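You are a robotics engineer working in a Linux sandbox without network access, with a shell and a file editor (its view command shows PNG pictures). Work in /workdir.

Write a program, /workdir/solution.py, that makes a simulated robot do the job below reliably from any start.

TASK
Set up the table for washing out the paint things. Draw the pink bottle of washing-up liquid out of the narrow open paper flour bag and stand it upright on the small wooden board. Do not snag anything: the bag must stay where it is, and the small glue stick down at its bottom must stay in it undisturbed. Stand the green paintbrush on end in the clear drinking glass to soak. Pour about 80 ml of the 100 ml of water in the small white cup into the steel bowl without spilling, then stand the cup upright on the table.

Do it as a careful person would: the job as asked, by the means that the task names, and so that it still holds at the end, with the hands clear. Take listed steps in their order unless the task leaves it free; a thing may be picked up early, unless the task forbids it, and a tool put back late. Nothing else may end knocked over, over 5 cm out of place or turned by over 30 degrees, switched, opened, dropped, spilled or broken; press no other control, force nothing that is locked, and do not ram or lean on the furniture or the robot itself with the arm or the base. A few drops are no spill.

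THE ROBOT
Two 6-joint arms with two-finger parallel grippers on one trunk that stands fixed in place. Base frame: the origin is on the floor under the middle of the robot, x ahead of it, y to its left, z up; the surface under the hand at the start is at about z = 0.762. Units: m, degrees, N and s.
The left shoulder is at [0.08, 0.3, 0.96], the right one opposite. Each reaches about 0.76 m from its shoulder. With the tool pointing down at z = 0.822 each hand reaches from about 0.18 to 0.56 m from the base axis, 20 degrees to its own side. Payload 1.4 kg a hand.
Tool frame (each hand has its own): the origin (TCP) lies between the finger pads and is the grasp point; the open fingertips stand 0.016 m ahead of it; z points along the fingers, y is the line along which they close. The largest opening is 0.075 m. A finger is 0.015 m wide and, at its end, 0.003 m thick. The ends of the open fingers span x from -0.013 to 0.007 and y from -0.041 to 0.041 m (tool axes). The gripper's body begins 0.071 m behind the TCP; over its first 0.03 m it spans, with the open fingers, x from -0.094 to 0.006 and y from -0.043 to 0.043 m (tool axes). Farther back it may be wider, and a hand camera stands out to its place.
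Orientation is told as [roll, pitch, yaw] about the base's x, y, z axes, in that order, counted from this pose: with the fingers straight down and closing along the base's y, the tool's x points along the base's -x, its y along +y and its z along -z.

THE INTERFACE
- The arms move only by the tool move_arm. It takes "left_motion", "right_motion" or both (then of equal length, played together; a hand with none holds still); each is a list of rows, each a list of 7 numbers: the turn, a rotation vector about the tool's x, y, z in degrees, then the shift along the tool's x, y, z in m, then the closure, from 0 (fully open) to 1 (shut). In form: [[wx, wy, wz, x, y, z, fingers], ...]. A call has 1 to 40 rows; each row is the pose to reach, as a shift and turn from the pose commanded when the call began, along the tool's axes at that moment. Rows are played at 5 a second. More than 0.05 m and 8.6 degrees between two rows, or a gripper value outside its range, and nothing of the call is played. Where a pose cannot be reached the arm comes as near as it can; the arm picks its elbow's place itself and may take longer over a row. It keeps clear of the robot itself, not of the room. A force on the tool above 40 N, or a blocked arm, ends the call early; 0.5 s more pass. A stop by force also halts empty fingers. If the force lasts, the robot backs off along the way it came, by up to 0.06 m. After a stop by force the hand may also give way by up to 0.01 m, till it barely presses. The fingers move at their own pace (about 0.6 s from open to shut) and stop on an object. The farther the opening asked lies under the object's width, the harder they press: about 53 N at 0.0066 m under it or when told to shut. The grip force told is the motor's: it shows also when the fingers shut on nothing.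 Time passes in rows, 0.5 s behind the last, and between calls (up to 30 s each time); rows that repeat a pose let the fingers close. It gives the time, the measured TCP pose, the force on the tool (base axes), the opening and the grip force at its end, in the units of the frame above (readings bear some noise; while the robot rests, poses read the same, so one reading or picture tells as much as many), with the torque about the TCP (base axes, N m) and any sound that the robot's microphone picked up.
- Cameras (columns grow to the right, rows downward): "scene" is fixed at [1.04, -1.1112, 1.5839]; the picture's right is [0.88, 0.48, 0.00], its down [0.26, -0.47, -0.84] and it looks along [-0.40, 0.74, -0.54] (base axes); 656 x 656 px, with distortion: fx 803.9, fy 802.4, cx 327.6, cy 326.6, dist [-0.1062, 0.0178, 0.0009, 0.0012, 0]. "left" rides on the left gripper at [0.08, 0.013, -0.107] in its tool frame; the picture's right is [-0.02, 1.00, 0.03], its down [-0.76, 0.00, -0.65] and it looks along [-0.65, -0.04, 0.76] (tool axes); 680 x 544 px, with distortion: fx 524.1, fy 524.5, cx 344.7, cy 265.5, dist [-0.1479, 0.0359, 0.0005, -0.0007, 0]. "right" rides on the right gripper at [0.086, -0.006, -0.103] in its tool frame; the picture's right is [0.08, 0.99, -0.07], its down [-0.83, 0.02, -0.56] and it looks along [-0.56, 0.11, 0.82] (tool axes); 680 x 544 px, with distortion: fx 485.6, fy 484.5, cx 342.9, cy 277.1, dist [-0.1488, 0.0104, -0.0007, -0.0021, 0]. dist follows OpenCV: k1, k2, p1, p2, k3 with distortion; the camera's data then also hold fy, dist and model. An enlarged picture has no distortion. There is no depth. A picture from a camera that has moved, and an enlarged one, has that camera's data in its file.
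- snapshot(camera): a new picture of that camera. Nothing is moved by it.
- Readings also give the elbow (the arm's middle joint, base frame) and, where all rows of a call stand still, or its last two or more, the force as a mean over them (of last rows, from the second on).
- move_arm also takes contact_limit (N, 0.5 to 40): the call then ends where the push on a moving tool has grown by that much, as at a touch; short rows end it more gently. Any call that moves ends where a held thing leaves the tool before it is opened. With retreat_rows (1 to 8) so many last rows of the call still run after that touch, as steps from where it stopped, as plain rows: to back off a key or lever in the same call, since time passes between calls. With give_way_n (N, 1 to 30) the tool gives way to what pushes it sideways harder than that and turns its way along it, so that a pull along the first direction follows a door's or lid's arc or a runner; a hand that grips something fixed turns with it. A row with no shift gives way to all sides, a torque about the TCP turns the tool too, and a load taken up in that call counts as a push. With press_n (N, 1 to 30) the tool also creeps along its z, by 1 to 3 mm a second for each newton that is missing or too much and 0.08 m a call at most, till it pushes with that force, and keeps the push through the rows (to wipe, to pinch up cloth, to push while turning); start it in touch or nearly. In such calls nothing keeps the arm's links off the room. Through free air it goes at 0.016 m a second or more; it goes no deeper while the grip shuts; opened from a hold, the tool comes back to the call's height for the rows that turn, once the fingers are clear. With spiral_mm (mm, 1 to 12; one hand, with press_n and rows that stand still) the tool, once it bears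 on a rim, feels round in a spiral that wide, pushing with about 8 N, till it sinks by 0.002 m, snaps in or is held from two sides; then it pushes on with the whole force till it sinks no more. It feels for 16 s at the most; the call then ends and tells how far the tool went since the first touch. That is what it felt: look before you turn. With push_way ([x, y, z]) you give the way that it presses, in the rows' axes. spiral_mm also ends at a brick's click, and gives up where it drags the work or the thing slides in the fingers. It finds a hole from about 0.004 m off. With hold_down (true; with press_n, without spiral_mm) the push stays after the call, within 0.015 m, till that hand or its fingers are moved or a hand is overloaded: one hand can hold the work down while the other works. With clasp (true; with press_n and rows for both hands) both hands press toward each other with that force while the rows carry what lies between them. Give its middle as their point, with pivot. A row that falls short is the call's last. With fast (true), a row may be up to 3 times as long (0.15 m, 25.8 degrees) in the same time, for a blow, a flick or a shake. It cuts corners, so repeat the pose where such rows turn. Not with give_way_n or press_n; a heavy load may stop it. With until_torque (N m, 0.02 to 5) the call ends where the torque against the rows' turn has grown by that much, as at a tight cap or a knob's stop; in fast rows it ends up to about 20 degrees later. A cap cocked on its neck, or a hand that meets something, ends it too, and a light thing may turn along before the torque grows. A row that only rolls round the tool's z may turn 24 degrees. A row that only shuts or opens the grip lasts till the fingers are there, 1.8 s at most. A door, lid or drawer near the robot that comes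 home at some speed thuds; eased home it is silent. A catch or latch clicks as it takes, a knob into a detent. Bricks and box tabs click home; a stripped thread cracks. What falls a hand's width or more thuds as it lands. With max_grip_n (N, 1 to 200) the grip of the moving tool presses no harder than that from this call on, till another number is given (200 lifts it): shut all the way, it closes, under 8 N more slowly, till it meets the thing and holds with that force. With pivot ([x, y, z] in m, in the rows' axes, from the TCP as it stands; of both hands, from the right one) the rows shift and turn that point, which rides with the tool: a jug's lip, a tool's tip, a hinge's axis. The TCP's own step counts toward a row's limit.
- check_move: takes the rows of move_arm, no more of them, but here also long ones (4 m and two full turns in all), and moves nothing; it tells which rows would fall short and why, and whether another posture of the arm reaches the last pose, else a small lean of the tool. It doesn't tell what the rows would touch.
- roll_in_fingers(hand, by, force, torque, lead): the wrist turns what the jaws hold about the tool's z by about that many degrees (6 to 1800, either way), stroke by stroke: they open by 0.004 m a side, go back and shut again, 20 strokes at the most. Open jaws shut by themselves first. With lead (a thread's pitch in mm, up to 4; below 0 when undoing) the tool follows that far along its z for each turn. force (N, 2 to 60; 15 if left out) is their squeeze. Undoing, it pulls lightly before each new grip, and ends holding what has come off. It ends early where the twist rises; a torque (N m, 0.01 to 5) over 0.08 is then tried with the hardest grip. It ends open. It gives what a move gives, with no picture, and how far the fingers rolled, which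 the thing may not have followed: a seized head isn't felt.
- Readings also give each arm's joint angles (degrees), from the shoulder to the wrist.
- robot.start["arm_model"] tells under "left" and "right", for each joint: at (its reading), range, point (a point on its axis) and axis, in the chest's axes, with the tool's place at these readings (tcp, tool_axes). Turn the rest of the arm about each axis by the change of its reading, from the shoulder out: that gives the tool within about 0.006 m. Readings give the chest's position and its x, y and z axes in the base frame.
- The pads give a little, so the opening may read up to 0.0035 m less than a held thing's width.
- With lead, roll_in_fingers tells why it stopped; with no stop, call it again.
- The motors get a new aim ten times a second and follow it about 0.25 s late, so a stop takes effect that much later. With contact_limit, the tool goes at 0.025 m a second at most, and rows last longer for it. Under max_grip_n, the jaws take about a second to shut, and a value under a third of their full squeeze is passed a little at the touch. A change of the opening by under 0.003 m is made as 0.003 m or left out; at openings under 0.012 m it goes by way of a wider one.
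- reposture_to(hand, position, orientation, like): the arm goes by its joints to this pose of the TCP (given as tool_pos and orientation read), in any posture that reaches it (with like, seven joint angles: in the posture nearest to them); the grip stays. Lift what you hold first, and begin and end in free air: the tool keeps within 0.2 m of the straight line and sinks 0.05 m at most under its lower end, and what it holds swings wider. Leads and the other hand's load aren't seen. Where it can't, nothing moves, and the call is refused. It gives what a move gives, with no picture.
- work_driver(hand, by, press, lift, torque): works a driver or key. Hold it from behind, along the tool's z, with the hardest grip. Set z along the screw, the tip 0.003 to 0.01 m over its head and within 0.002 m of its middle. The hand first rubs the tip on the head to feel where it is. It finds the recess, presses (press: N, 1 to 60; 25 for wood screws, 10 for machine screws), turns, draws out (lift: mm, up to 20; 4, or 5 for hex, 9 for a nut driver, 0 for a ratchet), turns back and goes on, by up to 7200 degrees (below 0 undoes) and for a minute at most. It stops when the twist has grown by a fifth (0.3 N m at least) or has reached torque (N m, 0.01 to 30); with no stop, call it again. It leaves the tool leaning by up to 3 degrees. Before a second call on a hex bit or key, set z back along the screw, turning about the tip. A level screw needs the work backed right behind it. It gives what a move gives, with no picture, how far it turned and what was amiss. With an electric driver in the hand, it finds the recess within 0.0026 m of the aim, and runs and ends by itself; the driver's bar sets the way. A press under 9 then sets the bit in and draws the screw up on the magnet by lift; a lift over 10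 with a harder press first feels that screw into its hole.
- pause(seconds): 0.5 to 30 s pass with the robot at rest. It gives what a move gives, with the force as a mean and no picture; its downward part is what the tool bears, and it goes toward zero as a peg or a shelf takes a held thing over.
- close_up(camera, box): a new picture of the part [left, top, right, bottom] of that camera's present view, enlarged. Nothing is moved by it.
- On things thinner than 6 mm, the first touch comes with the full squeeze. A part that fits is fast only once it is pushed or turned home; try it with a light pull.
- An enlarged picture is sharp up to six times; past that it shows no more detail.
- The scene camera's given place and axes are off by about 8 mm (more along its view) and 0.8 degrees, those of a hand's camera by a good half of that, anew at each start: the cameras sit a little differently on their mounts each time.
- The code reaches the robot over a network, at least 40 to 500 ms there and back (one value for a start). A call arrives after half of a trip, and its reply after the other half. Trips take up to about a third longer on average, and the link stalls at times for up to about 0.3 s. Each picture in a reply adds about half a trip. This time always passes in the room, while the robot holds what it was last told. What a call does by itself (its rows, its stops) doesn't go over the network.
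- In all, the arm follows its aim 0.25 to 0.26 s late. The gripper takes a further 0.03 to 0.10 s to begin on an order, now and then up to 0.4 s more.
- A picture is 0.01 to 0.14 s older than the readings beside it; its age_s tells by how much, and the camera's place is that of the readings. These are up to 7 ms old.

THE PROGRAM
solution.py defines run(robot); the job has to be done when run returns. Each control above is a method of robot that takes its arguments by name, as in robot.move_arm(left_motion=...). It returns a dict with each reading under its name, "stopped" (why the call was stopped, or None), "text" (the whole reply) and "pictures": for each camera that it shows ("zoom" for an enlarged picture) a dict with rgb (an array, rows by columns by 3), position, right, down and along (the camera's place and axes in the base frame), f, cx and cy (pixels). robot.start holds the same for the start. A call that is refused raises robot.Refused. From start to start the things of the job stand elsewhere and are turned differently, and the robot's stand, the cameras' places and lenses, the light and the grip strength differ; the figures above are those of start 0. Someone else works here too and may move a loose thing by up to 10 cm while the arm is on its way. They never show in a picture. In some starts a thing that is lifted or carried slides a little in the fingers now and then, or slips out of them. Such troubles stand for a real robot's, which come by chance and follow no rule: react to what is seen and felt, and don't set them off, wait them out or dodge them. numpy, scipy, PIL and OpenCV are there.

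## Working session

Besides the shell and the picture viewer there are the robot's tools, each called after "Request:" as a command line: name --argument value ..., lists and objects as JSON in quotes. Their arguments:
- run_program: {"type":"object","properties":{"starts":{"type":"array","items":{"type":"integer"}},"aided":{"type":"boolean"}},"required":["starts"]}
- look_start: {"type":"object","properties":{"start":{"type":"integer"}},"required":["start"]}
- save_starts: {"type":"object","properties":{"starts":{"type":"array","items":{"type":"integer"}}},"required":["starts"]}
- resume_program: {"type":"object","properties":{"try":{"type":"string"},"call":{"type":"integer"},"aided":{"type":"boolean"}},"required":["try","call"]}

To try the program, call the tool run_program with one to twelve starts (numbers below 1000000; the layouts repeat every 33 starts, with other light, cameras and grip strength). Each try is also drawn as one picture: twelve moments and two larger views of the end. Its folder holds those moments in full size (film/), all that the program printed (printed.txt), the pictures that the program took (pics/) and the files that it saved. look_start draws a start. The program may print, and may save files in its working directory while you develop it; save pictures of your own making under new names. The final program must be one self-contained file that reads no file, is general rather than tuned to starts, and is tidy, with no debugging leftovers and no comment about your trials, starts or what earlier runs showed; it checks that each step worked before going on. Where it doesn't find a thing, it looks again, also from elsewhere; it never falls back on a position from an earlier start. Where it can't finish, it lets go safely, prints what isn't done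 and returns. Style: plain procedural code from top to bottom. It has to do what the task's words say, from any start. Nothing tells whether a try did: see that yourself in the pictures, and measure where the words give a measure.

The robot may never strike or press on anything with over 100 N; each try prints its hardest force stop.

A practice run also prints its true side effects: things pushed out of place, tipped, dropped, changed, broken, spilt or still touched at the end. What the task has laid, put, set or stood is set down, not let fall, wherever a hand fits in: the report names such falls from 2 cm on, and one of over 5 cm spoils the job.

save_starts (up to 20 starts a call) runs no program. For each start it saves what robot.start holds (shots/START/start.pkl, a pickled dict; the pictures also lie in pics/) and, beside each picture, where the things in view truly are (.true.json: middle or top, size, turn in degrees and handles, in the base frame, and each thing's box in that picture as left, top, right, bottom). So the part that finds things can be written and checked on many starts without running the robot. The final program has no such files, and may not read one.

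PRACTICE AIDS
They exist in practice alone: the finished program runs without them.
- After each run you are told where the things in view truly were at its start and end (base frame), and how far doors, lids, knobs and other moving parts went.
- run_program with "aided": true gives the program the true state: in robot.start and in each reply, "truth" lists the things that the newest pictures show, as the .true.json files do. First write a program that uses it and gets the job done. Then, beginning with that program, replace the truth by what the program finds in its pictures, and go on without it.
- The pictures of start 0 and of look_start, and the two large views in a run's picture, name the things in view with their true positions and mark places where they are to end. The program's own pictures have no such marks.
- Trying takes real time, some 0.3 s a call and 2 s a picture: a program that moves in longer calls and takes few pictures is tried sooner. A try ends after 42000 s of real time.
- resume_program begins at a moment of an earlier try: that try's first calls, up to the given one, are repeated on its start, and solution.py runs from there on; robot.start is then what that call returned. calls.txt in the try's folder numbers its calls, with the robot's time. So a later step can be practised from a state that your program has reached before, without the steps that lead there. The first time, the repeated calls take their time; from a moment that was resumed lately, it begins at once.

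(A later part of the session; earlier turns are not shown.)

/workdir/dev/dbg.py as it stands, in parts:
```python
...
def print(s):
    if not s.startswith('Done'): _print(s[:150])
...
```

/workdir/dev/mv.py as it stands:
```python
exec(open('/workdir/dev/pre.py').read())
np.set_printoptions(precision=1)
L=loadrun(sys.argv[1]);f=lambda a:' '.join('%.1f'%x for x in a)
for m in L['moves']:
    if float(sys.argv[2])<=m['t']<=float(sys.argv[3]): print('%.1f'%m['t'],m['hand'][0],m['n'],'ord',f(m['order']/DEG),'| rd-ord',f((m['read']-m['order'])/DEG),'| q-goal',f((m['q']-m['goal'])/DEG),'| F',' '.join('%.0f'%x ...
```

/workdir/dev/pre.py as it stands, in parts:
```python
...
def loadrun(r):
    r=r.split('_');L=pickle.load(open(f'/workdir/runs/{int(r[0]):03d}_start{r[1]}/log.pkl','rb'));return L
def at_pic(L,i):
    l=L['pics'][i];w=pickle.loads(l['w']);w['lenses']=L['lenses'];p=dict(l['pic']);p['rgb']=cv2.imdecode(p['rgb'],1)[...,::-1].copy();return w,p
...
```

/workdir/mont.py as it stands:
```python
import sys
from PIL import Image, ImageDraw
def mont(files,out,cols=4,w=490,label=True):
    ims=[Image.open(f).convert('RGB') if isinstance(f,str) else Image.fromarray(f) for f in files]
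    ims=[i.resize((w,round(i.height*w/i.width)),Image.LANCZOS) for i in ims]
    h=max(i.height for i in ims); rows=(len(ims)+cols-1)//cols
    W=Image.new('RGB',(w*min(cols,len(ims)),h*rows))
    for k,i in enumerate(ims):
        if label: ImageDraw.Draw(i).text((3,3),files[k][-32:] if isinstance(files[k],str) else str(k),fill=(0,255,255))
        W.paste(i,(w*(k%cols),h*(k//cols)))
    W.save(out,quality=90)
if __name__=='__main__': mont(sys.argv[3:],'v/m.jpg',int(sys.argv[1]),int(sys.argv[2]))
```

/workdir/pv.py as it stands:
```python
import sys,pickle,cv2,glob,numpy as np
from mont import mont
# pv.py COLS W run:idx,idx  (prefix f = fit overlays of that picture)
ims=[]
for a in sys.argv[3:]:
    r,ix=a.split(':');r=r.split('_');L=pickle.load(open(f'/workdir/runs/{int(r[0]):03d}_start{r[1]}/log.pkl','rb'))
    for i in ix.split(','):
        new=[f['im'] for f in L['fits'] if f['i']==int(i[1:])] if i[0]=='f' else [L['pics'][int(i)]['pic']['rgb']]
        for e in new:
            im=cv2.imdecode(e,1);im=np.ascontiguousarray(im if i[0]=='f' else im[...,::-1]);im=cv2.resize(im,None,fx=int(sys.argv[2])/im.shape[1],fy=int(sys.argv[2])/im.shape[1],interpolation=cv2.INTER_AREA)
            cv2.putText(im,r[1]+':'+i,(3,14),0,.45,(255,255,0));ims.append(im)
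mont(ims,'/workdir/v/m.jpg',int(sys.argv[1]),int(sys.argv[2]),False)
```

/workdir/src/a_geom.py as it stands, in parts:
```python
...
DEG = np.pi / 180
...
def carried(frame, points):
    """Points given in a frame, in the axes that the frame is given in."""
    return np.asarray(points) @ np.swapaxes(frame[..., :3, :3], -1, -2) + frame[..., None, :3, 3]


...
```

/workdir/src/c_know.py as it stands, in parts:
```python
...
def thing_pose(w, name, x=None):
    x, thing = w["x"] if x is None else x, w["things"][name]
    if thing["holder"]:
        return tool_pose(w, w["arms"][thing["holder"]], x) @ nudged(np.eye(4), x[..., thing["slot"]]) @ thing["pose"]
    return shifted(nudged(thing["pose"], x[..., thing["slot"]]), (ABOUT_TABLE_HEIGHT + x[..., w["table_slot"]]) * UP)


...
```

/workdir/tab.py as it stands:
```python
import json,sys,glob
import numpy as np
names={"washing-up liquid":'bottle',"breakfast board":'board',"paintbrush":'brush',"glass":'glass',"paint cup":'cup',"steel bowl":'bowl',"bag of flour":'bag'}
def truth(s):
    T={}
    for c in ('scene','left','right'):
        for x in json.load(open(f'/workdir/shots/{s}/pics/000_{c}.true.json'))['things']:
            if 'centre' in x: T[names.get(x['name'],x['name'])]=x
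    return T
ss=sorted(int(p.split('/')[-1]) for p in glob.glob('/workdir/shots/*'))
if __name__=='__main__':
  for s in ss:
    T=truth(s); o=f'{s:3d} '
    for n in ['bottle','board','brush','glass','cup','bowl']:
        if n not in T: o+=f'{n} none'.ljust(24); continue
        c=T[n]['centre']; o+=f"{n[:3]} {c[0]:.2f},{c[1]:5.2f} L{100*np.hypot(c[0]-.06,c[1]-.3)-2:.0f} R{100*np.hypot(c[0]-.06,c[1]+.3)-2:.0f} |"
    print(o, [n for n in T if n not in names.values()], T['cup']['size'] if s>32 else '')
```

Request:
run_program --starts '[62,38,42,45,51,132,46,40]' --aided true

```text
start 62: the program ran to its end; ended at 490 s after 374 calls; force stops 0; side effects: paint cup is still touched; picture: runs/011_start62/film.png
truly, at the start (base frame, m): washing-up liquid middle [0.635, 0.021, 0.884], turned -85.0 degrees; breakfast board middle [0.63, 0.195, 0.774], turned -84.0 degrees; paintbrush middle [0.452, -0.129, 0.775], turned 28.0 degrees; paint cup middle [0.567, -0.435, 0.799], turned 19.0 degrees; steel bowl middle [0.831, -0.317, 0.815], turned 50.0 degrees; bag of flour middle [0.637, 0.006, 0.862], turned -85.0 degrees; glass middle [0.747, -0.056, 0.817], turned -61.0 degrees
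truly, at the end (base frame, m): washing-up liquid middle [0.638, 0.191, 0.893], turned -70.0 degrees; breakfast board middle [0.63, 0.195, 0.774], turned -84.0 degrees; paintbrush middle [0.757, -0.084, 0.87], turned 111.0 degrees; paint cup middle [0.773, -0.346, 0.916], turned 40.0 degrees; steel bowl middle [0.831, -0.317, 0.815], turned 50.0 degrees; glass middle [0.747, -0.056, 0.817], turned -61.0 degrees; bag of flour middle [0.637, 0.006, 0.862], turned -85.0 degrees
Trouble: there is no place to set the cup down.
Trouble: there is no place to set the cup down.
Trouble: there is no place to set the cup down.
Trouble: no way was found to take and use the cup.
Trouble: there is no place to set the cup down.
Trouble: there is no place to set the cup down.
Trouble: no way was found to take and use the cup.
Trouble: there is no place to set the cup down.
Trouble: there is no place to set the cup down.
Trouble: no way was found to take and use the cup.
Trouble: there is no place to set the cup down.
Trouble: there is no place to set the cup down.
NOT done: pouring the water into the bowl.

start 38: the program ran to its end; ended at 368 s after 205 calls; force stops 0; side effects: none; picture: runs/011_start38/film.png
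truly, at the start (base frame, m): washing-up liquid middle [0.695, 0.078, 0.873], turned -95.0 degrees; breakfast board middle [0.77, 0.28, 0.764], turned -96.0 degrees; paintbrush middle [0.535, -0.094, 0.764], turned 113.0 degrees; glass top [0.503, -0.233, 0.767], turned -102.0 degrees; paint cup middle [0.815, -0.176, 0.788], turned -142.0 degrees; steel bowl middle [0.685, -0.394, 0.804], turned -8.0 degrees; glass middle [0.503, -0.233, 0.806], turned -102.0 degrees; bag of flour middle [0.693, 0.063, 0.852], turned -95.0 degrees
truly, at the end (base frame, m): washing-up liquid middle [0.775, 0.282, 0.882], turned -75.0 degrees; breakfast board middle [0.77, 0.28, 0.764], turned -96.0 degrees; paintbrush middle [0.515, -0.26, 0.857], turned 112.0 degrees; glass top [0.503, -0.233, 0.767], turned -102.0 degrees; paint cup middle [0.829, -0.184, 0.788], turned -147.0 degrees; steel bowl middle [0.685, -0.394, 0.804], turned -8.0 degrees; wall table top [1.476, -0.064, 0.758], turned -91.0 degrees; glass middle [0.503, -0.233, 0.806], turned -102.0 degrees
solution.py:930: RuntimeWarning: Mean of empty slice.
  scores[group] = edge_strength(gradients, at, normal, model[3, ::every], CONTRAST.get(name, 15.0)).mean(1)
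  ret = um.true_divide(
Trouble: no way was found to take and use the cup.
Trouble: no way was found to take and use the cup.
Trouble: no way was found to take and use the cup.
Trouble: no way was found to take and use the cup.
NOT done: pouring the water into the bowl.

start 42: the program ran to its end; ended at 462 s after 336 calls; force stops 0; side effects: paint cup is still touched; picture: runs/011_start42/film.png
truly, at the start (base frame, m): washing-up liquid middle [0.618, 0.275, 0.872], turned -87.0 degrees; breakfast board middle [0.615, 0.408, 0.763], turned -80.0 degrees; paintbrush middle [0.491, 0.113, 0.763], turned 29.0 degrees; glass top [0.396, -0.262, 0.766], turned 29.0 degrees; paint cup middle [0.654, 0.15, 0.787], turned -105.0 degrees; steel bowl middle [0.746, -0.103, 0.803], turned 37.0 degrees; glass middle [0.396, -0.262, 0.805], turned 29.0 degrees; bag of flour middle [0.619, 0.26, 0.851], turned -87.0 degrees
truly, at the end (base frame, m): washing-up liquid middle [0.619, 0.409, 0.881], turned -70.0 degrees; breakfast board middle [0.615, 0.408, 0.763], turned -80.0 degrees; paintbrush middle [0.409, -0.236, 0.856], turned -110.0 degrees; glass top [0.396, -0.262, 0.766], turned 29.0 degrees; paint cup middle [0.749, -0.133, 0.887], turned -108.0 degrees; steel bowl middle [0.746, -0.103, 0.803], turned 37.0 degrees; wall table top [1.616, 0.106, 0.757], turned -84.0 degrees; glass middle [0.396, -0.262, 0.805], turned 29.0 degrees; bag of flour middle [0.619, 0.26, 0.851], turned -87.0 degrees
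Trouble: the left arm was stopped (stopped in row 5 (left hand): the held thing left the tool; the commanded pose is now the measured one).
Trouble: there is no place to set the cup down.
Trouble: there is no place to set the cup down.
Trouble: there is no place to set the cup down.
Trouble: no way was found to take and use the cup.
Trouble: there is no place to set the cup down.
Trouble: there is no place to set the cup down.
Trouble: no way was found to take and use the cup.
Trouble: there is no place to set the cup down.
Trouble: there is no place to set the cup down.
Trouble: no way was found to take and use the cup.
Trouble: there is no place to set the cup down.
Trouble: there is no place to set the cup down.
NOT done: pouring the water into the bowl.

start 45: the program ran to its end; ended at 380 s after 248 calls; force stops 0; side effects: none; picture: runs/011_start45/film.png
truly, at the start (base frame, m): washing-up liquid middle [0.502, -0.284, 0.88], turned -133.0 degrees; breakfast board middle [0.514, 0.002, 0.77], turned -135.0 degrees; paintbrush middle [0.267, -0.297, 0.771], turned 24.0 degrees; glass top [0.1, -0.636, 0.773], turned -59.0 degrees; paint cup middle [0.51, -0.472, 0.794], turned -154.0 degrees; steel bowl middle [0.284, -0.519, 0.81], turned -134.0 degrees; bag of flour middle [0.492, -0.295, 0.858], turned -133.0 degrees; glass middle [0.1, -0.636, 0.812], turned -59.0 degrees
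truly, at the end (base frame, m): washing-up liquid middle [0.518, 0.006, 0.889], turned -101.0 degrees; breakfast board middle [0.514, 0.002, 0.77], turned -135.0 degrees; paintbrush middle [0.097, -0.665, 0.864], turned 75.0 degrees; paint cup middle [0.513, -0.473, 0.794], turned -143.0 degrees; steel bowl middle [0.284, -0.519, 0.81], turned -134.0 degrees; wall table top [1.231, -1.065, 0.764], turned -129.0 degrees; bag of flour middle [0.492, -0.295, 0.858], turned -133.0 degrees

start 51: the program ran to its end; ended at 416 s after 292 calls; force stops 0; side effects: spilled 24 ml or g; something was spilt; picture: runs/011_start51/film.png
truly, at the start (base frame, m): washing-up liquid middle [0.766, 0.041, 0.884], turned -139.0 degrees; breakfast board middle [0.785, 0.269, 0.775], turned -77.0 degrees; paintbrush middle [0.6, 0.13, 0.775], turned -68.0 degrees; paint cup middle [0.702, -0.176, 0.799], turned -18.0 degrees; steel bowl middle [0.477, -0.267, 0.815], turned 18.0 degrees; glass middle [0.394, -0.062, 0.817], turned 107.0 degrees; bag of flour middle [0.754, 0.031, 0.863], turned -139.0 degrees
truly, at the end (base frame, m): washing-up liquid middle [0.789, 0.269, 0.893], turned -121.0 degrees; breakfast board middle [0.785, 0.269, 0.775], turned -77.0 degrees; paintbrush middle [0.385, -0.09, 0.868], turned 72.0 degrees; paint cup middle [0.699, -0.183, 0.799], turned 50.0 degrees; steel bowl middle [0.477, -0.267, 0.815], turned 18.0 degrees; wall table top [1.324, -0.787, 0.769], turned -135.0 degrees; glass middle [0.394, -0.062, 0.817], turned 107.0 degrees
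Trouble: the right arm was stopped (stopped in row 9 (right hand): the held thing left the tool; the commanded pose is now the measured one).

start 132: the program ran to its end; ended at 541 s after 387 calls; force stops 0; side effects: none; picture: runs/011_start132/film.png
truly, at the start (base frame, m): washing-up liquid middle [0.626, 0.025, 0.878], turned -85.0 degrees; breakfast board middle [0.724, 0.238, 0.768], turned -26.0 degrees; paintbrush middle [0.442, -0.113, 0.769], turned -154.0 degrees; glass top [0.419, -0.296, 0.771], turned 50.0 degrees; paint cup middle [0.652, -0.131, 0.792], turned -92.0 degrees; steel bowl middle [0.794, -0.268, 0.808], turned -100.0 degrees; glass middle [0.419, -0.296, 0.81], turned 50.0 degrees; bag of flour middle [0.628, 0.01, 0.856], turned -85.0 degrees
truly, at the end (base frame, m): washing-up liquid middle [0.726, 0.235, 0.887], turned -65.0 degrees; breakfast board middle [0.724, 0.238, 0.768], turned -26.0 degrees; paintbrush middle [0.434, -0.321, 0.861], turned 123.0 degrees; paint cup middle [0.615, -0.287, 0.792], turned -100.0 degrees; steel bowl middle [0.792, -0.268, 0.808], turned -98.0 degrees; wall table top [1.603, 0.216, 0.762], turned -81.0 degrees; glass middle [0.419, -0.296, 0.81], turned 50.0 degrees
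Trouble: the left arm was stopped (stopped in row 1 (left hand): the held thing left the tool; the commanded pose is now the measured one).
Trouble: the left arm was stopped (stopped in row 4 (left hand): the held thing left the tool; the commanded pose is now the measured one).
Trouble: the left arm was stopped (stopped in row 4 (left hand): the held thing left the tool; the commanded pose is now the measured one).
Trouble: there is no place to set the cup down.
Trouble: there is no place to set the cup down.

start 46: the program ran to its end; ended at 354 s after 232 calls; force stops 0; side effects: none; picture: runs/011_start46/film.png
truly, at the start (base frame, m): washing-up liquid middle [0.577, 0.167, 0.882], turned -44.0 degrees; breakfast board middle [0.452, 0.293, 0.772], turned 140.0 degrees; paintbrush middle [0.457, 0.035, 0.773], turned 89.0 degrees; glass top [0.762, 0.175, 0.775], turned -70.0 degrees; paint cup middle [0.789, -0.332, 0.796], turned 44.0 degrees; steel bowl middle [0.701, -0.078, 0.812], turned -49.0 degrees; bag of flour middle [0.587, 0.157, 0.86], turned -44.0 degrees; glass middle [0.762, 0.175, 0.814], turned -70.0 degrees
truly, at the end (base frame, m): washing-up liquid middle [0.457, 0.294, 0.891], turned -30.0 degrees; breakfast board middle [0.452, 0.293, 0.772], turned 140.0 degrees; paintbrush middle [0.792, 0.179, 0.869], turned -168.0 degrees; glass top [0.762, 0.175, 0.775], turned -70.0 degrees; paint cup middle [0.785, -0.339, 0.796], turned 50.0 degrees; steel bowl middle [0.701, -0.078, 0.812], turned -49.0 degrees; wall table top [1.365, 0.781, 0.766], turned -40.0 degrees; bag of flour middle [0.587, 0.157, 0.86], turned -44.0 degrees

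start 40: the program ran to its end; ended at 279 s after 227 calls; force stops 0; side effects: none; picture: runs/011_start40/film.png
truly, at the start (base frame, m): washing-up liquid middle [0.604, 0.158, 0.873], turned -83.0 degrees; breakfast board middle [0.59, 0.369, 0.764], turned -72.0 degrees; paintbrush middle [0.423, -0.068, 0.764], turned -75.0 degrees; glass top [0.744, 0.013, 0.767], turned 8.0 degrees; paint cup middle [0.51, -0.279, 0.788], turned -87.0 degrees; steel bowl middle [0.721, -0.243, 0.804], turned 57.0 degrees; bag of flour middle [0.606, 0.143, 0.852], turned -83.0 degrees
truly, at the end (base frame, m): washing-up liquid middle [0.596, 0.367, 0.883], turned -63.0 degrees; breakfast board middle [0.59, 0.369, 0.764], turned -72.0 degrees; paintbrush middle [0.768, -0.006, 0.867], turned 132.0 degrees; glass top [0.744, 0.013, 0.767], turned 8.0 degrees; paint cup middle [0.512, -0.276, 0.788], turned -94.0 degrees; steel bowl middle [0.721, -0.243, 0.804], turned 57.0 degrees; wall table top [1.424, 0.179, 0.758], turned -79.0 degrees; bag of flour middle [0.606, 0.143, 0.852], turned -83.0 degrees
```

```bash
cd /workdir; ./lg 11_132 | grep -v "draw off" | cut -c1-165; echo; ./lg 11_51 180 330 | cut -c1-165
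```

```text
 33 things bag [-10 -2 2] bowl [-6 -6 2] board [-7 -6 2] bottle [-6 -6 2] cup [-6 -6 2] brush [-5 -5 2] glass [-6 -6 2]
 33 == bottle_onto_board
 40 plan bottle left 2.01 direct [ 26.8 35.8 95.6 -29.1 90.4 0.5]
 62 at grip off [ 0.1 0.5 0.5 -0.1 0.1 0.1] gap 75.0 #27 err [-5.1 -5.2 1.8] tilt 0 0 bag [0.628, 0.01, 0.856] 0
 68 extra weight -2.63
 68 !! ['stopped in row 1 (left hand): the held thing left the tool; the commanded pose is now the measured one']
 68 TROUBLE bottle_onto_board the left arm was stopped (stopped in row 1 (left hand): the held thing left the tool; the commanded pose is now the measured one)
 93 things bag [-9 -1 2] bowl [-7 -6 2] board [-5 -6 2] cup [-6 -6 2] brush [-5 -5 1] glass [-6 -5 2] bottle [-6 -5 2]
 93 == bottle_onto_board
101 plan bottle left 2.04 direct [ 26.5 34.8 96.7 -28.5 90.1 0.4]
125 at grip off [ 0.6 0.2 -0.6 0. -0.5 -0.3] gap 74.7 #48 err [-5.8 -5.3 1.3] tilt 0 0 bag [0.628, 0.01, 0.856] 0
131 !! ['stopped in row 4 (left hand): the held thing left the tool; the commanded pose is now the measured one']
131 TROUBLE bottle_onto_board the left arm was stopped (stopped in row 4 (left hand): the held thing left the tool; the commanded pose is now the measured one)
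156 things bag [-9 -1 2] bowl [-7 -6 2] board [-5 -6 2] cup [-6 -6 2] brush [-6 -5 1] glass [-7 -5 2] bottle [-6 -6 1]
156 == bottle_onto_board
164 plan bottle left 2.00 direct [ 26.6 33.9 99.6 -31.9 89.7 0.3]
188 at grip off [-0.2 0.2 0.3 0.1 -0. -0. ] gap 74.7 #69 err [-6.1 -5.6 1.2] tilt 0 0 bag [0.628, 0.01, 0.856] 0
194 !! ['stopped in row 4 (left hand): the held thing left the tool; the commanded pose is now the measured one']
194 TROUBLE bottle_onto_board the left arm was stopped (stopped in row 4 (left hand): the held thing left the tool; the commanded pose is now the measured one)
218 things bag [-9 -1 2] bowl [-7 -6 2] board [-5 -5 2] cup [-6 -5 2] brush [-5 -5 1] glass [-6 -5 2] bottle [-6 -5 1]
218 == bottle_onto_board
227 plan bottle left 2.01 direct [ 26.6 33.5 103.7 -38.7 89.3 0.3]
248 at grip off [-0.7 -0.1 -0.3 -0. -0.1 0.2] gap 75.0 #90 err [-6. -4.7 1.6] tilt 0 0 bag [0.628, 0.01, 0.856] 0
254 extra weight 0.28
270 grip change [-0.4 -0.8 -0.1] off [-0.3 0.3 2.9 -0.1 -0.1 -0.1] gap 30.1 #98 err [-6.9 -3.7 1.8] tilt 1 0 bag [0.628, 0.01, 0.856] 0
282 grip change [ 2.6 0.7 -0.4] off [-1.1 0.7 0.2 0.1 0.3 0.1] gap 30.1 #106 err [-7.3 -4.3 1.1] tilt 0 0 bag [0.628, 0.01, 0.856] 0
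294 down off [ 0.1 -1.3 0.4 -0.4 -0.2 -0.2] gap 30.1 #107 err [-6.2 -4.7 -0. ] tilt 0 0 bag [0.628, 0.01, 0.856] 0
302 == brush_into_glass
302 plan brush right 6.00 direct [19.8 63.7 56.3 63.2 72.5 -6.2]
333 at grip off [-10.8 -4.4 7. -0.8 2.1 -0.1] gap 40.0 #119 err [-4.8 -5. 0.9] tilt 0 0
340 lifted off [-8.7 3.6 0.3 0.6 1.1 0.3] gap 11.2 #120 err [-5.4 -5.9 2.5] tilt 2 2
340 grip change [0. 0. 0.] off [-8.7 3.6 0.3 0.6 1.1 0.3] gap 11.2 #121 err [-5.4 -5.9 2.5] tilt 2 2
352 grip change [ 2.9 1.9 -4.1] off [ -3.2 4.4 -10. -0.5 2.6 0.9] gap 11.2 #126 err [-6.4 -4.2 1. ] tilt 94 93
372 leaning off [-4.7 1.2 0.1 -0.4 0.4 -0.3] gap 11.2 #127 err [-6.7 -4.7 -0.4] tilt 76 77
391 == pour_water
394 level picture 133
394 water step 0.25 43.75 ml 99.15
399 plan cup right 6.73 direct [ 21.3 52.5 90.1 -20.3 114.6 14.6]
427 at grip off [-4.5 2.9 -4.4 -0. 0.3 0.2] gap 75.0 #143 err [-6. -5.4 2.1] tilt 0 0
433 extra weight -0.15
439 lifted off [-3.9 2.6 -4.9 -0.2 0.5 0.3] gap 66.0 #144 err [-5.8 -5.5 3.4] tilt 0 0
439 grip change [1. 0.6 0.3] off [-3.9 2.6 -4.9 -0.2 0.5 0.3] gap 66.0 #147 err [-5.8 -5.5 2. ] tilt 0 0
453 grip change [1.7 4.3 1.8] off [-11.2 -1. -28.6 0.2 3.8 -0.6] gap 64.2 #152 err [-6.8 -4.7 -0.1] tilt 7 6
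456 pour psi 65 lip [-29.7 10.7 113.9] 98.15 grip [-11.6 -9.3 49. ] pitch 27
464 grip change [-0.6 -0.8 -0.1] off [-11.1 1.3 -23.6 -0.3 3. 0.2] gap 64.2 #155 err [-7.4 -4.2 1. ] tilt 17 18
475 grip change [-1.7 -0.5 -0.3] off [ -9.2 0.9 -22.2 -0.1 2.6 0.3] gap 64.2 #158 err [-6.4 -4.6 1.1] tilt 39 40
485 grip change [ 0. -1. -0.4] off [ -7.6 -0. -18.8 -0.3 1.8 -0. ] gap 64.2 #162 err [-7.3 -4.4 1.6] tilt 59 60
494 poured 66.6 off [ -6.5 0.8 -16.7 -0.5 1.7 0. ] gap 63.9 #163 err [-6.7 -4.1 0.7] tilt 66 67
506 grip change [0.6 1.9 0.5] off [-11.2 1.6 -26. 0.5 3.2 0.5] gap 63.9 #165 err [-6.5 -4.9 1.9] tilt 4 4
506 TROUBLE pour_water there is no place to set the cup down
506 grip change [ 1.5 0.8 -0. ] off [-11.2 1.6 -26. 0.5 3.2 0.5] gap 63.9 #169 err [-7.2 -4.3 0.3] tilt 4 4
506 TROUBLE recover there is no place to set the cup down
506 grip change [ 0.7 0.2 -0. ] off [-11.2 1.6 -26. 0.5 3.2 0.5] gap 63.9 #171 err [-7.6 -4. -0.5] tilt 4 4
525 down off [-3.2 2.6 -1.4 -0.3 0.1 0.3] gap 63.9 #172 err [-5.4 -3.1 -1.9] tilt 0 0
534 == pour_water
538 level picture 174
538 water step 0.19 12.75 ml 18.75
541 end; pictures 175 moves 208 cpu 66.23

183 leaning off [-1.6 -0. 2.4 -0.7 0.1 -0.4] gap 11.7 #62 err [-5.3 -4.4 0. ] tilt 75 77
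202 == pour_water
205 level picture 68
205 water step 0.19 43.75 ml 99.15
210 plan cup right 2.57 direct [ 16.5 66.7 56.3 9.5 119.5 23.9]
233 at grip off [-0.3 -0.2 -0.5 0. 0.1 0.1] gap 75.0 #78 err [-5.5 -5.6 -1.5] tilt 0 0
238 extra weight 0.26
241 lifted off [-0.3 0.3 0.2 -0. 0.3 0.3] gap 66.0 #79 err [-6.2 -4.5 -0.5] tilt 0 0
241 grip change [-0.4 0.9 0.5] off [-0.3 0.3 0.2 -0. 0.3 0.3] gap 66.0 #82 err [-5.2 -5. -0.9] tilt 0 0
248 !! ['heard: thud', 'stopped in row 9 (right hand): the held thing left the tool; the commanded pose is now the measured one']
248 TROUBLE pour_water the right arm was stopped (stopped in row 9 (right hand): the held thing left the tool; the commanded pose is now the measured one)
278 things bag [-5 -6 -2] bowl [-7 -5 -1] board [-4 -6 -1] bottle [-3 -6 -1] brush [-6 -4 -1] glass [-5 -4 -2] cup [-6 -6 -2]
278 == pour_water
283 level picture 94
283 water step 0.17 34.75 ml 74.82
290 plan cup right 2.59 direct [ 16.4 65. 59. 9.7 120.5 25.4]
315 at grip off [-1.4 -0.7 -0.3 -0.3 0.4 0. ] gap 75.0 #104 err [-6. -5.5 -1.5] tilt 0 0
320 extra weight -0.32
326 lifted off [-0.3 -0.6 -1.2 0.2 -0.1 -0.1] gap 61.6 #105 err [-5.3 -4.5 -1.4] tilt 1 0
326 grip change [-0.6 0.2 0.2] off [-0.3 -0.6 -1.2 0.2 -0.1 -0.1] gap 61.6 #108 err [-5. -4.9 -1.1] tilt 1 0
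```

```bash
cd /workdir && python3 dev/mv.py 11_132 60 70 | cut -c1-150;python3 dev/mv.py 11_132 125 132 | cut -c1-150; python3 dev/mv.py 11_132 248 256 | cut -c1-150; python3 dev/mv.py 11_132 0 335 | grep " r " | cut -d'|' -f1-2; head -c 600 runs/011_start132/calls.txt; ls runs/011_start132; ./lg 11_42 | grep -B4 '!!' | cut -c1-150
```

```text
60.3 l 2 ord 26.8 33.9 96.3 -32.3 91.9 0.8 | rd-ord 0.1 0.8 -0.5 0.6 0.1 0.4 | q-goal -0.1 -0.1 -0.0 0.2 0.0 0.1 | F 5 -3 -0 w0.0
61.7 l 2 ord 26.8 33.9 96.3 -32.3 91.9 0.8 | rd-ord 0.1 0.8 -0.5 0.6 0.1 0.4 | q-goal -0.1 -0.1 -0.1 0.2 0.0 0.1 | F 5 -4 -1 w0.0
63.5 l 2 ord 26.8 33.9 96.3 -32.3 91.9 0.8 | rd-ord 0.1 0.8 -0.5 0.6 0.1 0.3 | q-goal -0.1 -0.1 -0.1 0.2 0.0 0.0 | F 4 -2 0 w0.0
66.4 l 11 ord 26.7 31.3 93.2 -37.2 91.9 0.8 | rd-ord 0.1 3.2 2.1 6.1 0.1 0.2 | q-goal -0.2 0.2 -0.2 0.6 -0.0 -0.1 | F 0 -1 -7 w4.6
67.9 l 4 ord 26.7 30.2 92.0 -34.9 91.9 0.8 | rd-ord 0.2 1.4 1.2 1.2 0.1 -0.0 | q-goal -0.0 -1.6 -1.2 -4.3 0.0 -0.3 | F -1 0 -3 w4.6
68.4 l 4 ord 26.7 30.7 92.4 -33.6 91.9 0.8 | rd-ord 0.2 0.5 0.6 -1.0 0.1 -0.0 | q-goal -0.0 -2.0 -1.4 -5.2 0.0 -0.3 | F -0 1 -2 w3.6
126.6 l 2 ord 27.3 34.8 95.7 -30.9 91.4 0.5 | rd-ord -0.2 -0.4 0.6 -0.6 0.3 0.2 | q-goal -0.0 0.3 -0.0 -0.3 -0.2 -0.4 | F -5 3 1 w0.0
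129.4 l 11 ord 27.3 30.5 93.7 -36.4 91.4 0.5 | rd-ord -0.2 3.5 2.1 5.8 0.4 0.1 | q-goal 0.0 0.3 -0.2 0.4 -0.1 -0.5 | F 1 -0 -7 w4.6
131.4 l 4 ord 27.3 29.4 92.5 -34.1 91.4 0.5 | rd-ord -0.3 1.2 0.1 1.0 0.2 0.2 | q-goal -0.1 -2.0 -2.2 -4.4 -0.3 -0.4 | F -0 1 -0 w4.6
248.3 l 2 ord 27.7 33.1 103.4 -41.3 91.4 0.4 | rd-ord -0.3 -0.4 0.3 -0.7 0.0 0.6 | q-goal 0.1 -0.0 0.3 -0.3 0.3 0.0 | F -4 2 1 w0.0
250.1 l 2 ord 27.7 33.1 103.4 -41.3 91.4 0.4 | rd-ord -0.3 -0.4 0.2 -0.4 0.0 0.6 | q-goal 0.1 -0.0 0.2 -0.0 0.3 0.0 | F -4 2 1 w0.0
253.0 l 11 ord 27.7 29.0 101.5 -47.1 91.4 0.4 | rd-ord -0.3 3.4 1.6 5.9 0.2 0.5 | q-goal 0.1 0.1 -0.1 0.2 0.5 -0.1 | F 1 0 -7 w4.6
254.4 l 4 ord 27.7 27.6 100.5 -44.8 91.4 0.4 | rd-ord -0.3 3.9 1.7 6.1 0.3 0.4 | q-goal 0.1 0.6 0.0 0.4 0.6 -0.2 | F 0 1 -9 w4.6
255.5 l 2 ord 27.7 27.5 100.4 -45.2 91.4 0.4 | rd-ord -0.2 3.8 1.4 7.0 0.3 0.4 | q-goal 0.2 0.4 -0.4 0.9 0.6 -0.2 | F 0 1 -9 w4.9
6.7 r 5 ord -0.4 25.2 73.1 81.9 90.4 -0.2 | rd-ord 0.1 -0.3 0.2 0.0 0.0 -0.0 
9.6 r 11 ord 0.3 -25.7 100.2 59.1 89.7 0.3 | rd-ord -0.4 0.3 -0.4 0.6 -0.3 -0.3 
25.9 r 7 ord 16.0 -14.9 107.1 57.2 86.3 -2.1 | rd-ord -0.2 -0.1 -0.4 0.3 0.3 0.4 
28.6 r 6 ord 20.7 -16.8 96.7 56.2 71.8 3.6 | rd-ord -0.3 0.6 -0.1 0.7 0.1 -0.4 
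32.6 r 11 ord 1.5 -24.5 103.7 82.5 94.0 2.7 | rd-ord -0.3 -0.0 -0.4 -0.2 -0.2 -0.3 
40.0 r 8 ord -0.6 -25.6 99.4 57.9 88.2 4.5 | rd-ord 0.3 0.1 0.3 0.6 0.3 -0.1 
90.0 r 7 ord 5.4 -16.2 107.3 61.2 74.6 1.7 | rd-ord -0.0 -0.2 0.3 0.3 0.3 0.2 
93.1 r 8 ord 14.8 -5.8 78.7 66.6 63.2 35.8 | rd-ord 0.0 -0.3 1.3 -0.1 0.3 -0.3 
101.3 r 11 ord -0.5 -25.6 100.2 57.6 88.6 4.0 | rd-ord 0.7 0.3 -0.2 1.6 0.2 0.3 
153.4 r 7 ord 21.3 -17.7 111.9 54.7 91.6 8.1 | rd-ord 1.0 -0.4 -0.4 2.0 -0.4 0.9 
156.2 r 6 ord 28.5 -16.7 93.7 58.4 80.0 4.9 | rd-ord 0.5 0.3 0.0 1.0 -0.2 0.9 
164.3 r 9 ord -0.5 -25.6 100.2 58.4 88.5 4.0 | rd-ord 1.1 0.7 -0.6 1.5 0.2 0.5 
215.4 r 7 ord 10.2 -10.1 109.0 51.2 76.1 15.9 | rd-ord 0.5 -0.2 -0.1 1.4 0.0 0.4 
218.5 r 8 ord 27.4 -8.9 84.7 59.0 77.9 25.9 | rd-ord 0.5 0.3 0.2 0.4 -0.7 0.5 
226.6 r 9 ord -0.5 -25.7 100.2 57.8 88.5 4.0 | rd-ord 1.5 1.1 -1.0 1.6 0.2 0.9 
312.2 r 12 ord -4.3 19.8 77.9 83.6 80.3 15.6 | rd-ord 1.1 -0.4 1.5 0.0 0.5 -0.1 
316.2 r 13 ord 31.4 29.9 79.8 64.4 93.3 -3.2 | rd-ord 0.9 -0.7 1.1 0.5 -1.1 1.0 
318.9 r 8 ord 16.7 62.3 39.0 81.5 70.3 -4.9 | rd-ord 1.4 -2.3 5.4 -2.5 -0.3 0.7 
321.1 r 5 ord 18.2 61.8 47.9 72.8 70.2 -3.4 | rd-ord 1.0 -1.7 4.1 -1.6 -0.4 0.5 
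322.1 r 2 ord 17.6 62.8 47.2 73.4 70.9 -3.9 | rd-ord 1.3 -2.1 4.6 -1.9 -0.8 0.8 
323.3 r 2 ord 17.0 63.2 46.4 74.1 71.3 -4.5 | rd-ord 1.2 -2.3 5.3 -2.4 -1.2 0.7 
324.3 r 2 ord 17.0 63.3 46.4 74.1 71.7 -4.1 | rd-ord 1.2 -1.9 4.5 -1.8 -1.0 0.3 
326.0 r 2 ord 17.0 63.3 46.4 74.1 71.7 -4.1 | rd-ord 1.2 -1.9 4.5 -1.8 -1.0 0.4 
327.6 r 5 ord 18.8 64.7 53.5 65.3 71.6 -2.8 | rd-ord 0.8 -2.2 3.2 -0.8 -0.8 0.2 
328.7 r 2 ord 18.2 64.7 52.8 65.8 70.8 -2.7 | rd-ord 1.2 -2.1 3.6 -1.0 -0.1 0.3 
329.8 r 2 ord 18.2 64.7 52.8 65.8 70.5 -2.7 | rd-ord 1.3 -2.1 3.6 -1.0 0.2 0.3 
330.9 r 2 ord 18.2 64.7 52.8 65.8 70.2 -2.7 | rd-ord 1.1 -1.9 3.3 -0.7 0.2 0.3 
333.0 r 5 ord 19.2 65.9 55.1 62.4 70.2 -2.2 | rd-ord 0.4 -3.5 1.9 1.6 0.3 0.3 
1 2.0 s move_arm
2 4.8 s move_arm
3 6.7 s move_arm
4 9.6 s move_arm
5 9.8 s snapshot
6 11.1 s close_up
7 11.8 s close_up
8 13.1 s close_up
9 13.5 s close_up
10 14.9 s close_up
11 15.8 s close_up
12 17.2 s close_up
13 20.1 s move_arm
14 20.2 s snapshot
15 23.2 s move_arm
16 23.4 s snapshot
17 25.9 s move_arm
18 26.1 s snapshot
19 28.6 s move_arm
20 28.8 s snapshot
21 29.3 s snapshot
22 32.6 s move_arm
23 32.8 s snapshot
24 33.3 s close_up
25 33.6 s close_up
26 33.9 s snapshot
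27 34.6 s close_up
28 34.9 s close_up
29 35.3 s close_up
30 35.6 s close_up
31 37.8 s move_arm
32 40.0 s move_arm
33 45.calls.txt
film
film.png
log.pkl
log.txt
pics
printed.txt
solution.py
 40 == bottle_onto_board
 48 plan bottle left 2.02 direct [ 2.9 22.7 115. -32.4 90. 0.1]
 74 at grip off [-0.2 0.3 -0.7 -0.1 0.3 0.1] gap 75.0 #32 err [-6. -2.3 3. ] tilt 0 0 bag [0.619, 0.26, 0.851] 0
 80 extra weight 0.41
 86 !! ['stopped in row 5 (left hand): the held thing left the tool; the commanded pose is now the measured one']
```

```bash
cd /workdir && python3 - <<'E'
exec(open('/workdir/dev/pre.py').read())
for r in ('11_132','11_42','11_51','11_62','11_45','11_46','11_40','11_38','8_18','8_23','8_29','8_12'):
    L=loadrun(r);o=[];last=None
    for m in L['moves']:
        g=round(1000*m['gap'],1)
        if g<73 and (last is None or abs(g-last)>.15): o.append('%.0f:%.1f'%(m['t'],g))
        if last is None or abs(g-last)>.15: last=g
    print(r,' '.join(o))
E
awk '$2>58 && $2<70' runs/011_start132/calls.txt | tr '\n' ';'; python3 pv.py 6 270 11_132:25,26,27,48,69,90,91,92,96,97,98,106
```

```text
11_132 64:30.1 68:20.5 68:0.0 73:14.9 127:29.8 131:0.0 136:14.9 190:30.1 194:0.0 199:14.9 250:30.1 326:40.0 336:11.2 374:22.0 430:66.0 450:64.2 493:63.9
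11_42 76:29.9 86:0.0 90:15.0 144:29.9 176:29.4 224:40.0 235:11.7 268:21.6 339:65.5 358:63.7
11_51 76:29.9 148:39.8 157:11.7 185:21.6 235:66.0 248:18.6 252:0.0 253:15.0 317:61.6 337:61.4 395:61.2
11_62 73:29.8 104:28.8 160:40.1 168:39.8 171:11.8 189:39.6 221:39.6 230:11.5 231:11.3 269:22.1 329:62.6 384:62.6 401:62.4
11_45 68:30.0 84:29.6 146:39.4 153:12.1 177:39.8 206:39.8 215:11.7 233:11.3 245:22.2 296:64.0 300:62.8 337:62.4
11_46 68:30.0 156:39.7 164:39.4 166:11.1 202:22.1 255:66.7 325:65.9
11_40 56:29.6 115:40.0 123:11.8 124:11.5 150:21.5 195:66.2 201:65.9 210:65.5
11_38 80:29.8 174:40.0 185:11.5 216:21.7
8_18 66:29.9 144:39.6 154:11.4 168:11.2 183:22.3 243:63.2 302:66.0 319:49.0 321:0.0 330:0.0 343:0.0 367:15.0 416:65.5 419:66.1 425:65.8 436:65.5 468:64.3 477:64.1 507:62.2
8_23 120:30.0 187:40.0 197:11.8 222:21.7 272:65.7 344:65.5
8_29 74:29.8 94:28.8 164:40.0 176:11.8 178:11.5 199:39.4 203:39.7 233:39.7 238:39.4 242:11.8 243:11.5 287:21.7 362:66.3 418:62.6 501:66.3 591:64.5
8_12 223:29.8 259:29.8 310:39.6 319:12.0 349:39.8 510:64.1 529:62.9 541:62.9 559:62.6
44 59.2 s move_arm;45 60.3 s move_arm;46 60.5 s close_up;47 61.7 s move_arm;48 61.9 s close_up;49 63.5 s move_arm;50 66.4 s move_arm;51 67.9 s move_arm;52 68.4 s move_arm;
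```

View /workdir/v/m.jpg

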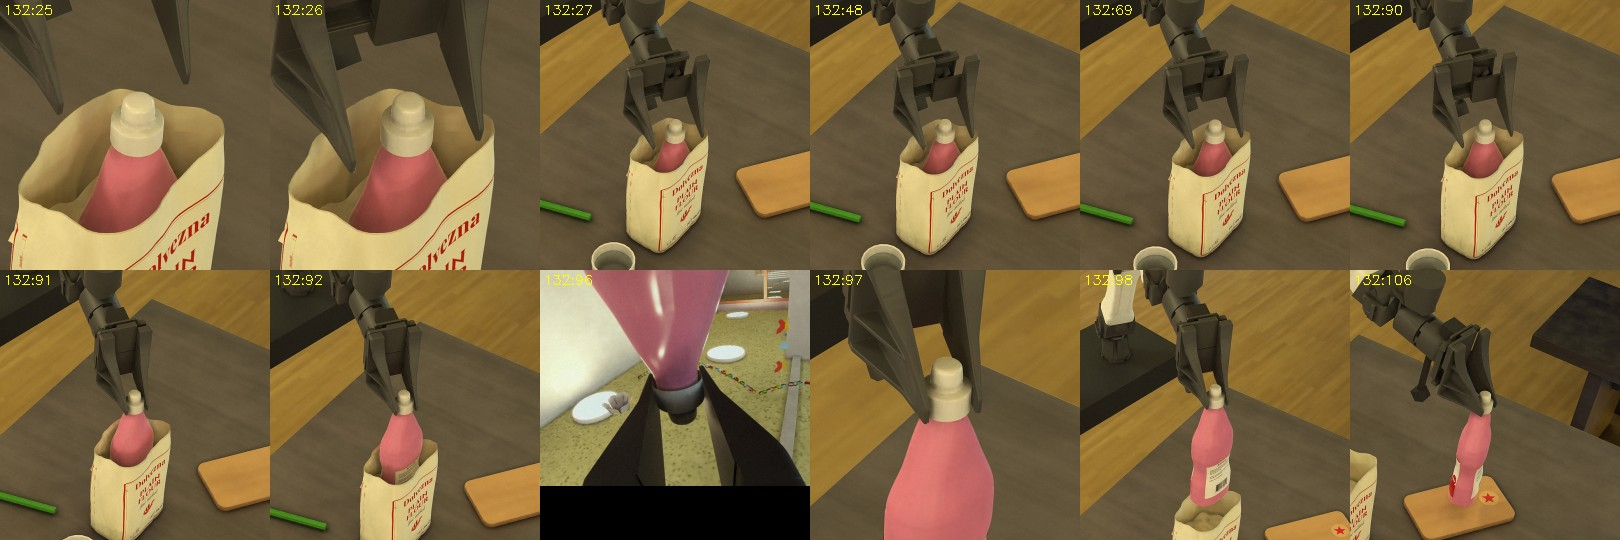

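```bash
cd /workdir && tail -22 runs/009_start5/solution.py | cut -c1-200; ./lg 11_42 330 420 | cut -c1-150 | head -14; ./lg 11_62 320 440 | cut -c1-150 | head -14;  ./lg 11_38 230 400 | cut -c1-150 | head -8; ./lg 11_38 0 60| head -2
```

```text
def run(robot):
    def show(tag,r):
        t=[x for x in robot.snapshot(camera='scene')['truth'] if x['name']=='paint cup' and 'centre' in x]
        print(tag,r['right_tool_pos'],r['right_finger_gap'],r['right_finger_force'],r['right_joint angles'][3],t and (t[0]['centre'],t[0]['tilt']),r['stopped'])
    show('start',robot.start)
    c=1-.058/.075
    show('shut',robot.move_arm(right_motion=[[0,0,0,0,0,0,c]]*2,max_grip_n=4));robot.snapshot(camera='right')
    for k in range(3): show('pull',robot.move_arm(right_motion=[[0,0,0,(-.0002 if k==0 else .0006)*i,0,-.002*i,c] for i in range(1,11)]))
    robot.snapshot(camera='right')
337 at grip off [ -3.9 -2.6 -10. -0.6 0.9 -0.1] gap 75.0 #102 err [-5.2 -3.3 0.5] tilt 0 0
342 extra weight 0.48
348 lifted off [-2.2 -0.2 -5.9 0. 0.5 0. ] gap 65.5 #103 err [-5.2 -3.9 1.3] tilt 1 1
348 grip change [1.5 0.8 0.4] off [-2.2 -0.2 -5.9 0. 0.5 0. ] gap 65.5 #106 err [-4.9 -3.8 -0.8] tilt 1 1
361 grip change [-0.8 1.9 1.6] off [-2.4 -0.6 -4.8 -0. 0.8 -0.1] gap 63.7 #113 err [-5.7 -4.3 -1.4] tilt 2 2
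366 pour psi 63 lip [ -5.4 4.1 109.1] 85.73 grip [-12.1 11.4 47.1] pitch 21
371 grip change [2.3 0.2 0. ] off [-1.3 -0.3 -1.7 -0. 0.4 -0.1] gap 63.7 #117 err [-5.5 -5.4 -2.5] tilt 19 18
381 grip change [-1.5 -0.2 0. ] off [ 0.7 1.5 1.3 0. -0.4 0. ] gap 63.7 #121 err [-5.6 -3.8 -0.5] tilt 41 40
390 grip change [-0.4 -0.3 -0.2] off [ 0.7 1. 1.2 -0. -0.4 0.2] gap 63.7 #125 err [-6.2 -4.6 -1.8] tilt 60 60
399 poured 66.6 off [-1.1 0.8 -0.9 -0.3 0.3 0.1] gap 63.7 #126 err [-6.4 -4. -0.7] tilt 67 67
412 grip change [-0.1 -0.2 0. ] off [ 0.8 -0.9 1.2 -0.2 -0.2 -0. ] gap 63.7 #130 err [-6. -4.2 -1.8] tilt 1 0
412 TROUBLE pour_water there is no place to set the cup down
412 grip change [0.2 0.1 0. ] off [ 0.8 -0.9 1.2 -0.2 -0.2 -0. ] gap 63.7 #136 err [-6. -4.3 -2. ] tilt 1 1
412 TROUBLE recover there is no place to set the cup down
326 at grip off [ 0. -3.3 3.3 0.1 -0.4 0. ] gap 74.9 #99 err [ 3.8 4.9 -1.6] tilt 0 0
332 extra weight -0.44
338 lifted off [-1.4 0.3 -1.2 -0. 0.1 -0.1] gap 62.6 #100 err [ 1.1 4.1 -1.4] tilt 0 0
338 grip change [-0.1 2.8 -0.2] off [-1.4 0.3 -1.2 -0. 0.1 -0.1] gap 62.6 #103 err [ 3.8 4.4 -2.3] tilt 0 0
354 grip change [-1.3 0.2 4.5] off [-1.7 1.4 3.1 -0.1 0. 0.1] gap 62.6 #109 err [3. 6.6 0.6] tilt 5 5
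354 AGAIN True bowl [ 0.1 -0.1 0.1]
363 grip change [0.2 1.3 0.3] off [ 0.3 0.4 -2.5 -0.2 0. 0. ] gap 62.6 #115 err [-3. 15.4 4.5] tilt 1 0
366 pour psi 69 lip [-62.4 11.2 158.6] 123.70 grip [-12.8 6. 57.8] pitch 18
375 grip change [-0. -0.2 -0.1] off [ 0.8 0.9 2.3 -0. -0.3 0.1] gap 62.6 #121 err [-2.3 16.5 5.1] tilt 18 18
388 grip change [ 0.2 0. -0.1] off [-0.1 -0. 4.6 0.2 -0.2 0. ] gap 62.6 #125 err [-2.6 15.4 5.1] tilt 40 40
396 grip change [-0. -0.5 -0.3] off [-1.9 -1.6 1.7 0.5 0.3 -0.1] gap 62.6 #129 err [-2.8 17.6 4.1] tilt 59 59
404 poured 66.6 off [-2.5 -1.2 -0.9 0.1 0.1 0.3] gap 62.4 #130 err [-1.8 16.3 5. ] tilt 67 67
416 grip change [-1.5 -0.1 0.3] off [-0.7 0.7 2.1 -0.3 -0.3 0. ] gap 62.4 #134 err [-2.4 14. 5.3] tilt 0 0
416 TROUBLE pour_water there is no place to set the cup down
235 == pour_water
237 level picture 67
237 water step 0.25 43.75 ml 99.15
243 plan cup right 17.09 slide [ 10.7 84.6 29. -0.4 101.7 4.9]
288 not confirmed: cup {'right': 'unclear', 'scene': 'unclear', 'left': 'unclear'}
288 MOVED cup None [13.7 -8.6 0.1]
305 TROUBLE pour_water no way was found to take and use the cup
305 == pour_water
 41 things bag [0 7 2] bowl [4 9 2] board [-3 8 2] bottle [-1 8 3] cup [1 9 2] brush [1 7 3] glass [3 7 2]
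 41 == bottle_onto_board
```

```bash
cd /workdir && ./lg 11_62 338 376 all | grep ' \. ' | tr '\n' ';' | sed 's/ misfit//g'; python3 - <<'E'
exec(open('/workdir/dev/pre.py').read())
L=loadrun('11_62')
for i in (103,109,110,111,112,113,114,115,121):
    w,p=at_pic(L,i);a=w['arms']['right'];T=L['pics'][i]['truth']
    print(i,p['camera'],a['offsets']/DEG,w['x'][a['base_slot']]*1e3,a['q']/DEG,T.get('cup',{}).get('centre'),carried(thing_pose(w,'cup'),[[0,0,.03]])[0]*1e3,(thing_pose(w,'bowl')[:2,3]-[.831,-.317])*1e3)
E
python3 dev/mv.py 11_62 345 367; python3 pv.py 4 400 11_62:109,115,121,130
```

```text
338 . 101 right cup 0.75 1 ;338 . 102 scene cup 0.74 7 ;338 . 104 scene bowl 0.85 2 ;338 . 104 scene board 0.81 2 ;338 . 104 scene cup 0.81 2 ;338 . 104 scene bottle 0.73 0 ;338 . 104 scene glass 0.59 8 ;338 . 104 scene brush 0.83 1 ;338 . 105 scene bag 0.65 11 ;354 . 106 scene bowl 0.86 2 ;354 . 107 right cup 0.81 1 ;354 . 108 scene cup 0.75 11 ;354 . 110 scene bowl 0.86 2 ;354 . 110 scene board 0.80 2 ;354 . 110 scene cup 0.71 5 ;354 . 110 scene bottle 0.73 0 ;354 . 110 scene glass 0.58 8 ;354 . 110 scene brush 0.83 0 ;354 . 111 scene bag 0.65 10 ;363 . 112 scene bowl 0.82 10 ;363 . 113 right cup 0.82 1 ;363 . 114 scene cup 0.71 51 REFUSED;372 . 116 scene bowl 0.83 16 REFUSED;375 . 117 left bowl 0.79 4 ;375 . 118 right cup 0.78 0 ;375 . 119 scene cup 0.70 70 REFUSED;375 . 120 left cup 0.71 22 REFUSED;103 scene [ 0.76  0.17  0.12 -4.88  1.49  2.26] [-13.84   0.51   1.45] [-15.43  32.77 121.43 -41.04  85.17  -2.24] [0.568, -0.434, 0.836] [ 571.81 -429.59  833.71] [3.13 6.99]
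109 scene [ 0.62  0.13  0.12 -4.9   1.34  2.11] [-14.21   0.34   1.24] [-8.79 53.19 60.06  1.8  69.03 -9.69] [0.726, -0.355, 0.922] [ 728.96 -348.38  922.55] [3.27 6.86]
110 scene [ 0.62  0.13  0.12 -4.9   1.34  2.11] [-14.21   0.34   1.24] [-8.79 53.19 60.06  1.8  69.03 -9.69] [0.726, -0.355, 0.922] [ 728.96 -348.38  922.55] [3.27 6.86]
111 scene [ 0.59  0.12  0.11 -4.9   1.3   2.07] [-14.24   0.23   1.18] [-8.82 53.18 60.05  1.8  68.99 -9.73] [0.726, -0.355, 0.922] [ 728.71 -348.99  922.79] [3.36 6.87]
112 scene [ 0.59  0.12  0.11 -4.9   1.31  2.07] [-14.24   0.22   1.17] [-8.32 66.93 39.45  4.71 63.7  -9.43] [0.775, -0.347, 0.91] [ 771.14 -332.42  915.12] [3.36 6.86]
113 right [ 0.59  0.12  0.11 -4.9   1.31  2.07] [-14.24   0.22   1.18] [-8.32 66.93 39.45  4.72 63.7  -9.43] [0.775, -0.347, 0.91] [ 771.15 -332.41  915.1 ] [3.34 6.82]
114 scene [ 0.59  0.12  0.11 -4.9   1.31  2.1 ] [-14.22   0.26   1.17] [-8.32 66.92 39.45  4.72 63.7  -9.4 ] [0.775, -0.347, 0.91] [ 772.01 -331.64  914.46] [3.34 6.81]
115 scene [ 0.59  0.12  0.11 -4.9   1.31  2.1 ] [-14.21   0.27   1.16] [-8.32 66.92 39.45  4.72 63.7  -9.4 ] [0.775, -0.347, 0.91] [ 772.01 -331.65  914.45] [3.34 6.8 ]
121 scene [ 0.59  0.11  0.12 -4.9   1.3   2.12] [-13.93   0.21   1.35] [ -5.22  65.52  39.96   9.42  73.24 -25.77] [0.774, -0.356, 0.905] [ 771.74 -339.53  910.14] [3.52 6.8 ]
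351.0 r 18 ord -9.2 53.2 58.1 4.2 67.0 -11.9 | rd-ord -0.3 0.2 1.5 1.9 0.5 0.3 | q-goal -0.1 0.4 0.4 0.3 0.1 0.1 | F -8 3 -3 w1.5
352.2 r 2 ord -9.2 51.2 57.7 3.4 66.9 -12.0 | rd-ord -0.4 2.1 1.3 2.6 0.5 0.1 | q-goal -0.2 0.3 -0.2 0.2 -0.0 -0.2 | F 4 -2 -3 w1.5
353.4 r 2 ord -9.1 50.9 59.1 3.2 66.9 -11.5 | rd-ord -0.3 1.2 1.8 2.0 0.6 -0.3 | q-goal 0.0 -0.9 1.7 -0.6 0.1 -0.1 | F 8 -3 -4 w1.5
354.5 r 2 ord -9.1 52.8 57.9 3.9 66.9 -11.5 | rd-ord -0.2 -0.5 1.8 2.1 0.6 -0.3 | q-goal 0.1 -0.7 0.5 0.2 0.1 -0.1 | F -8 0 -2 w1.5
362.1 r 14 ord -8.6 66.0 37.8 7.0 61.6 -11.6 | rd-ord -0.2 -0.2 2.0 2.6 0.7 0.4 | q-goal 0.1 -0.0 0.9 0.4 0.2 0.1 | F -15 3 -2 w1.5
363.3 r 2 ord -8.6 66.0 36.9 6.6 61.4 -11.7 | rd-ord -0.2 0.0 2.2 2.3 0.8 0.2 | q-goal 0.1 0.2 0.2 -0.3 0.1 -0.1 | F -5 -1 -2 w1.5
366.5 r 3 ord -8.7 63.6 42.1 3.3 61.3 -11.7 | rd-ord -0.2 2.1 1.4 2.9 0.8 0.2 | q-goal 0.1 0.4 1.1 0.3 0.1 -0.2 | F 9 -2 -3 w1.5
```

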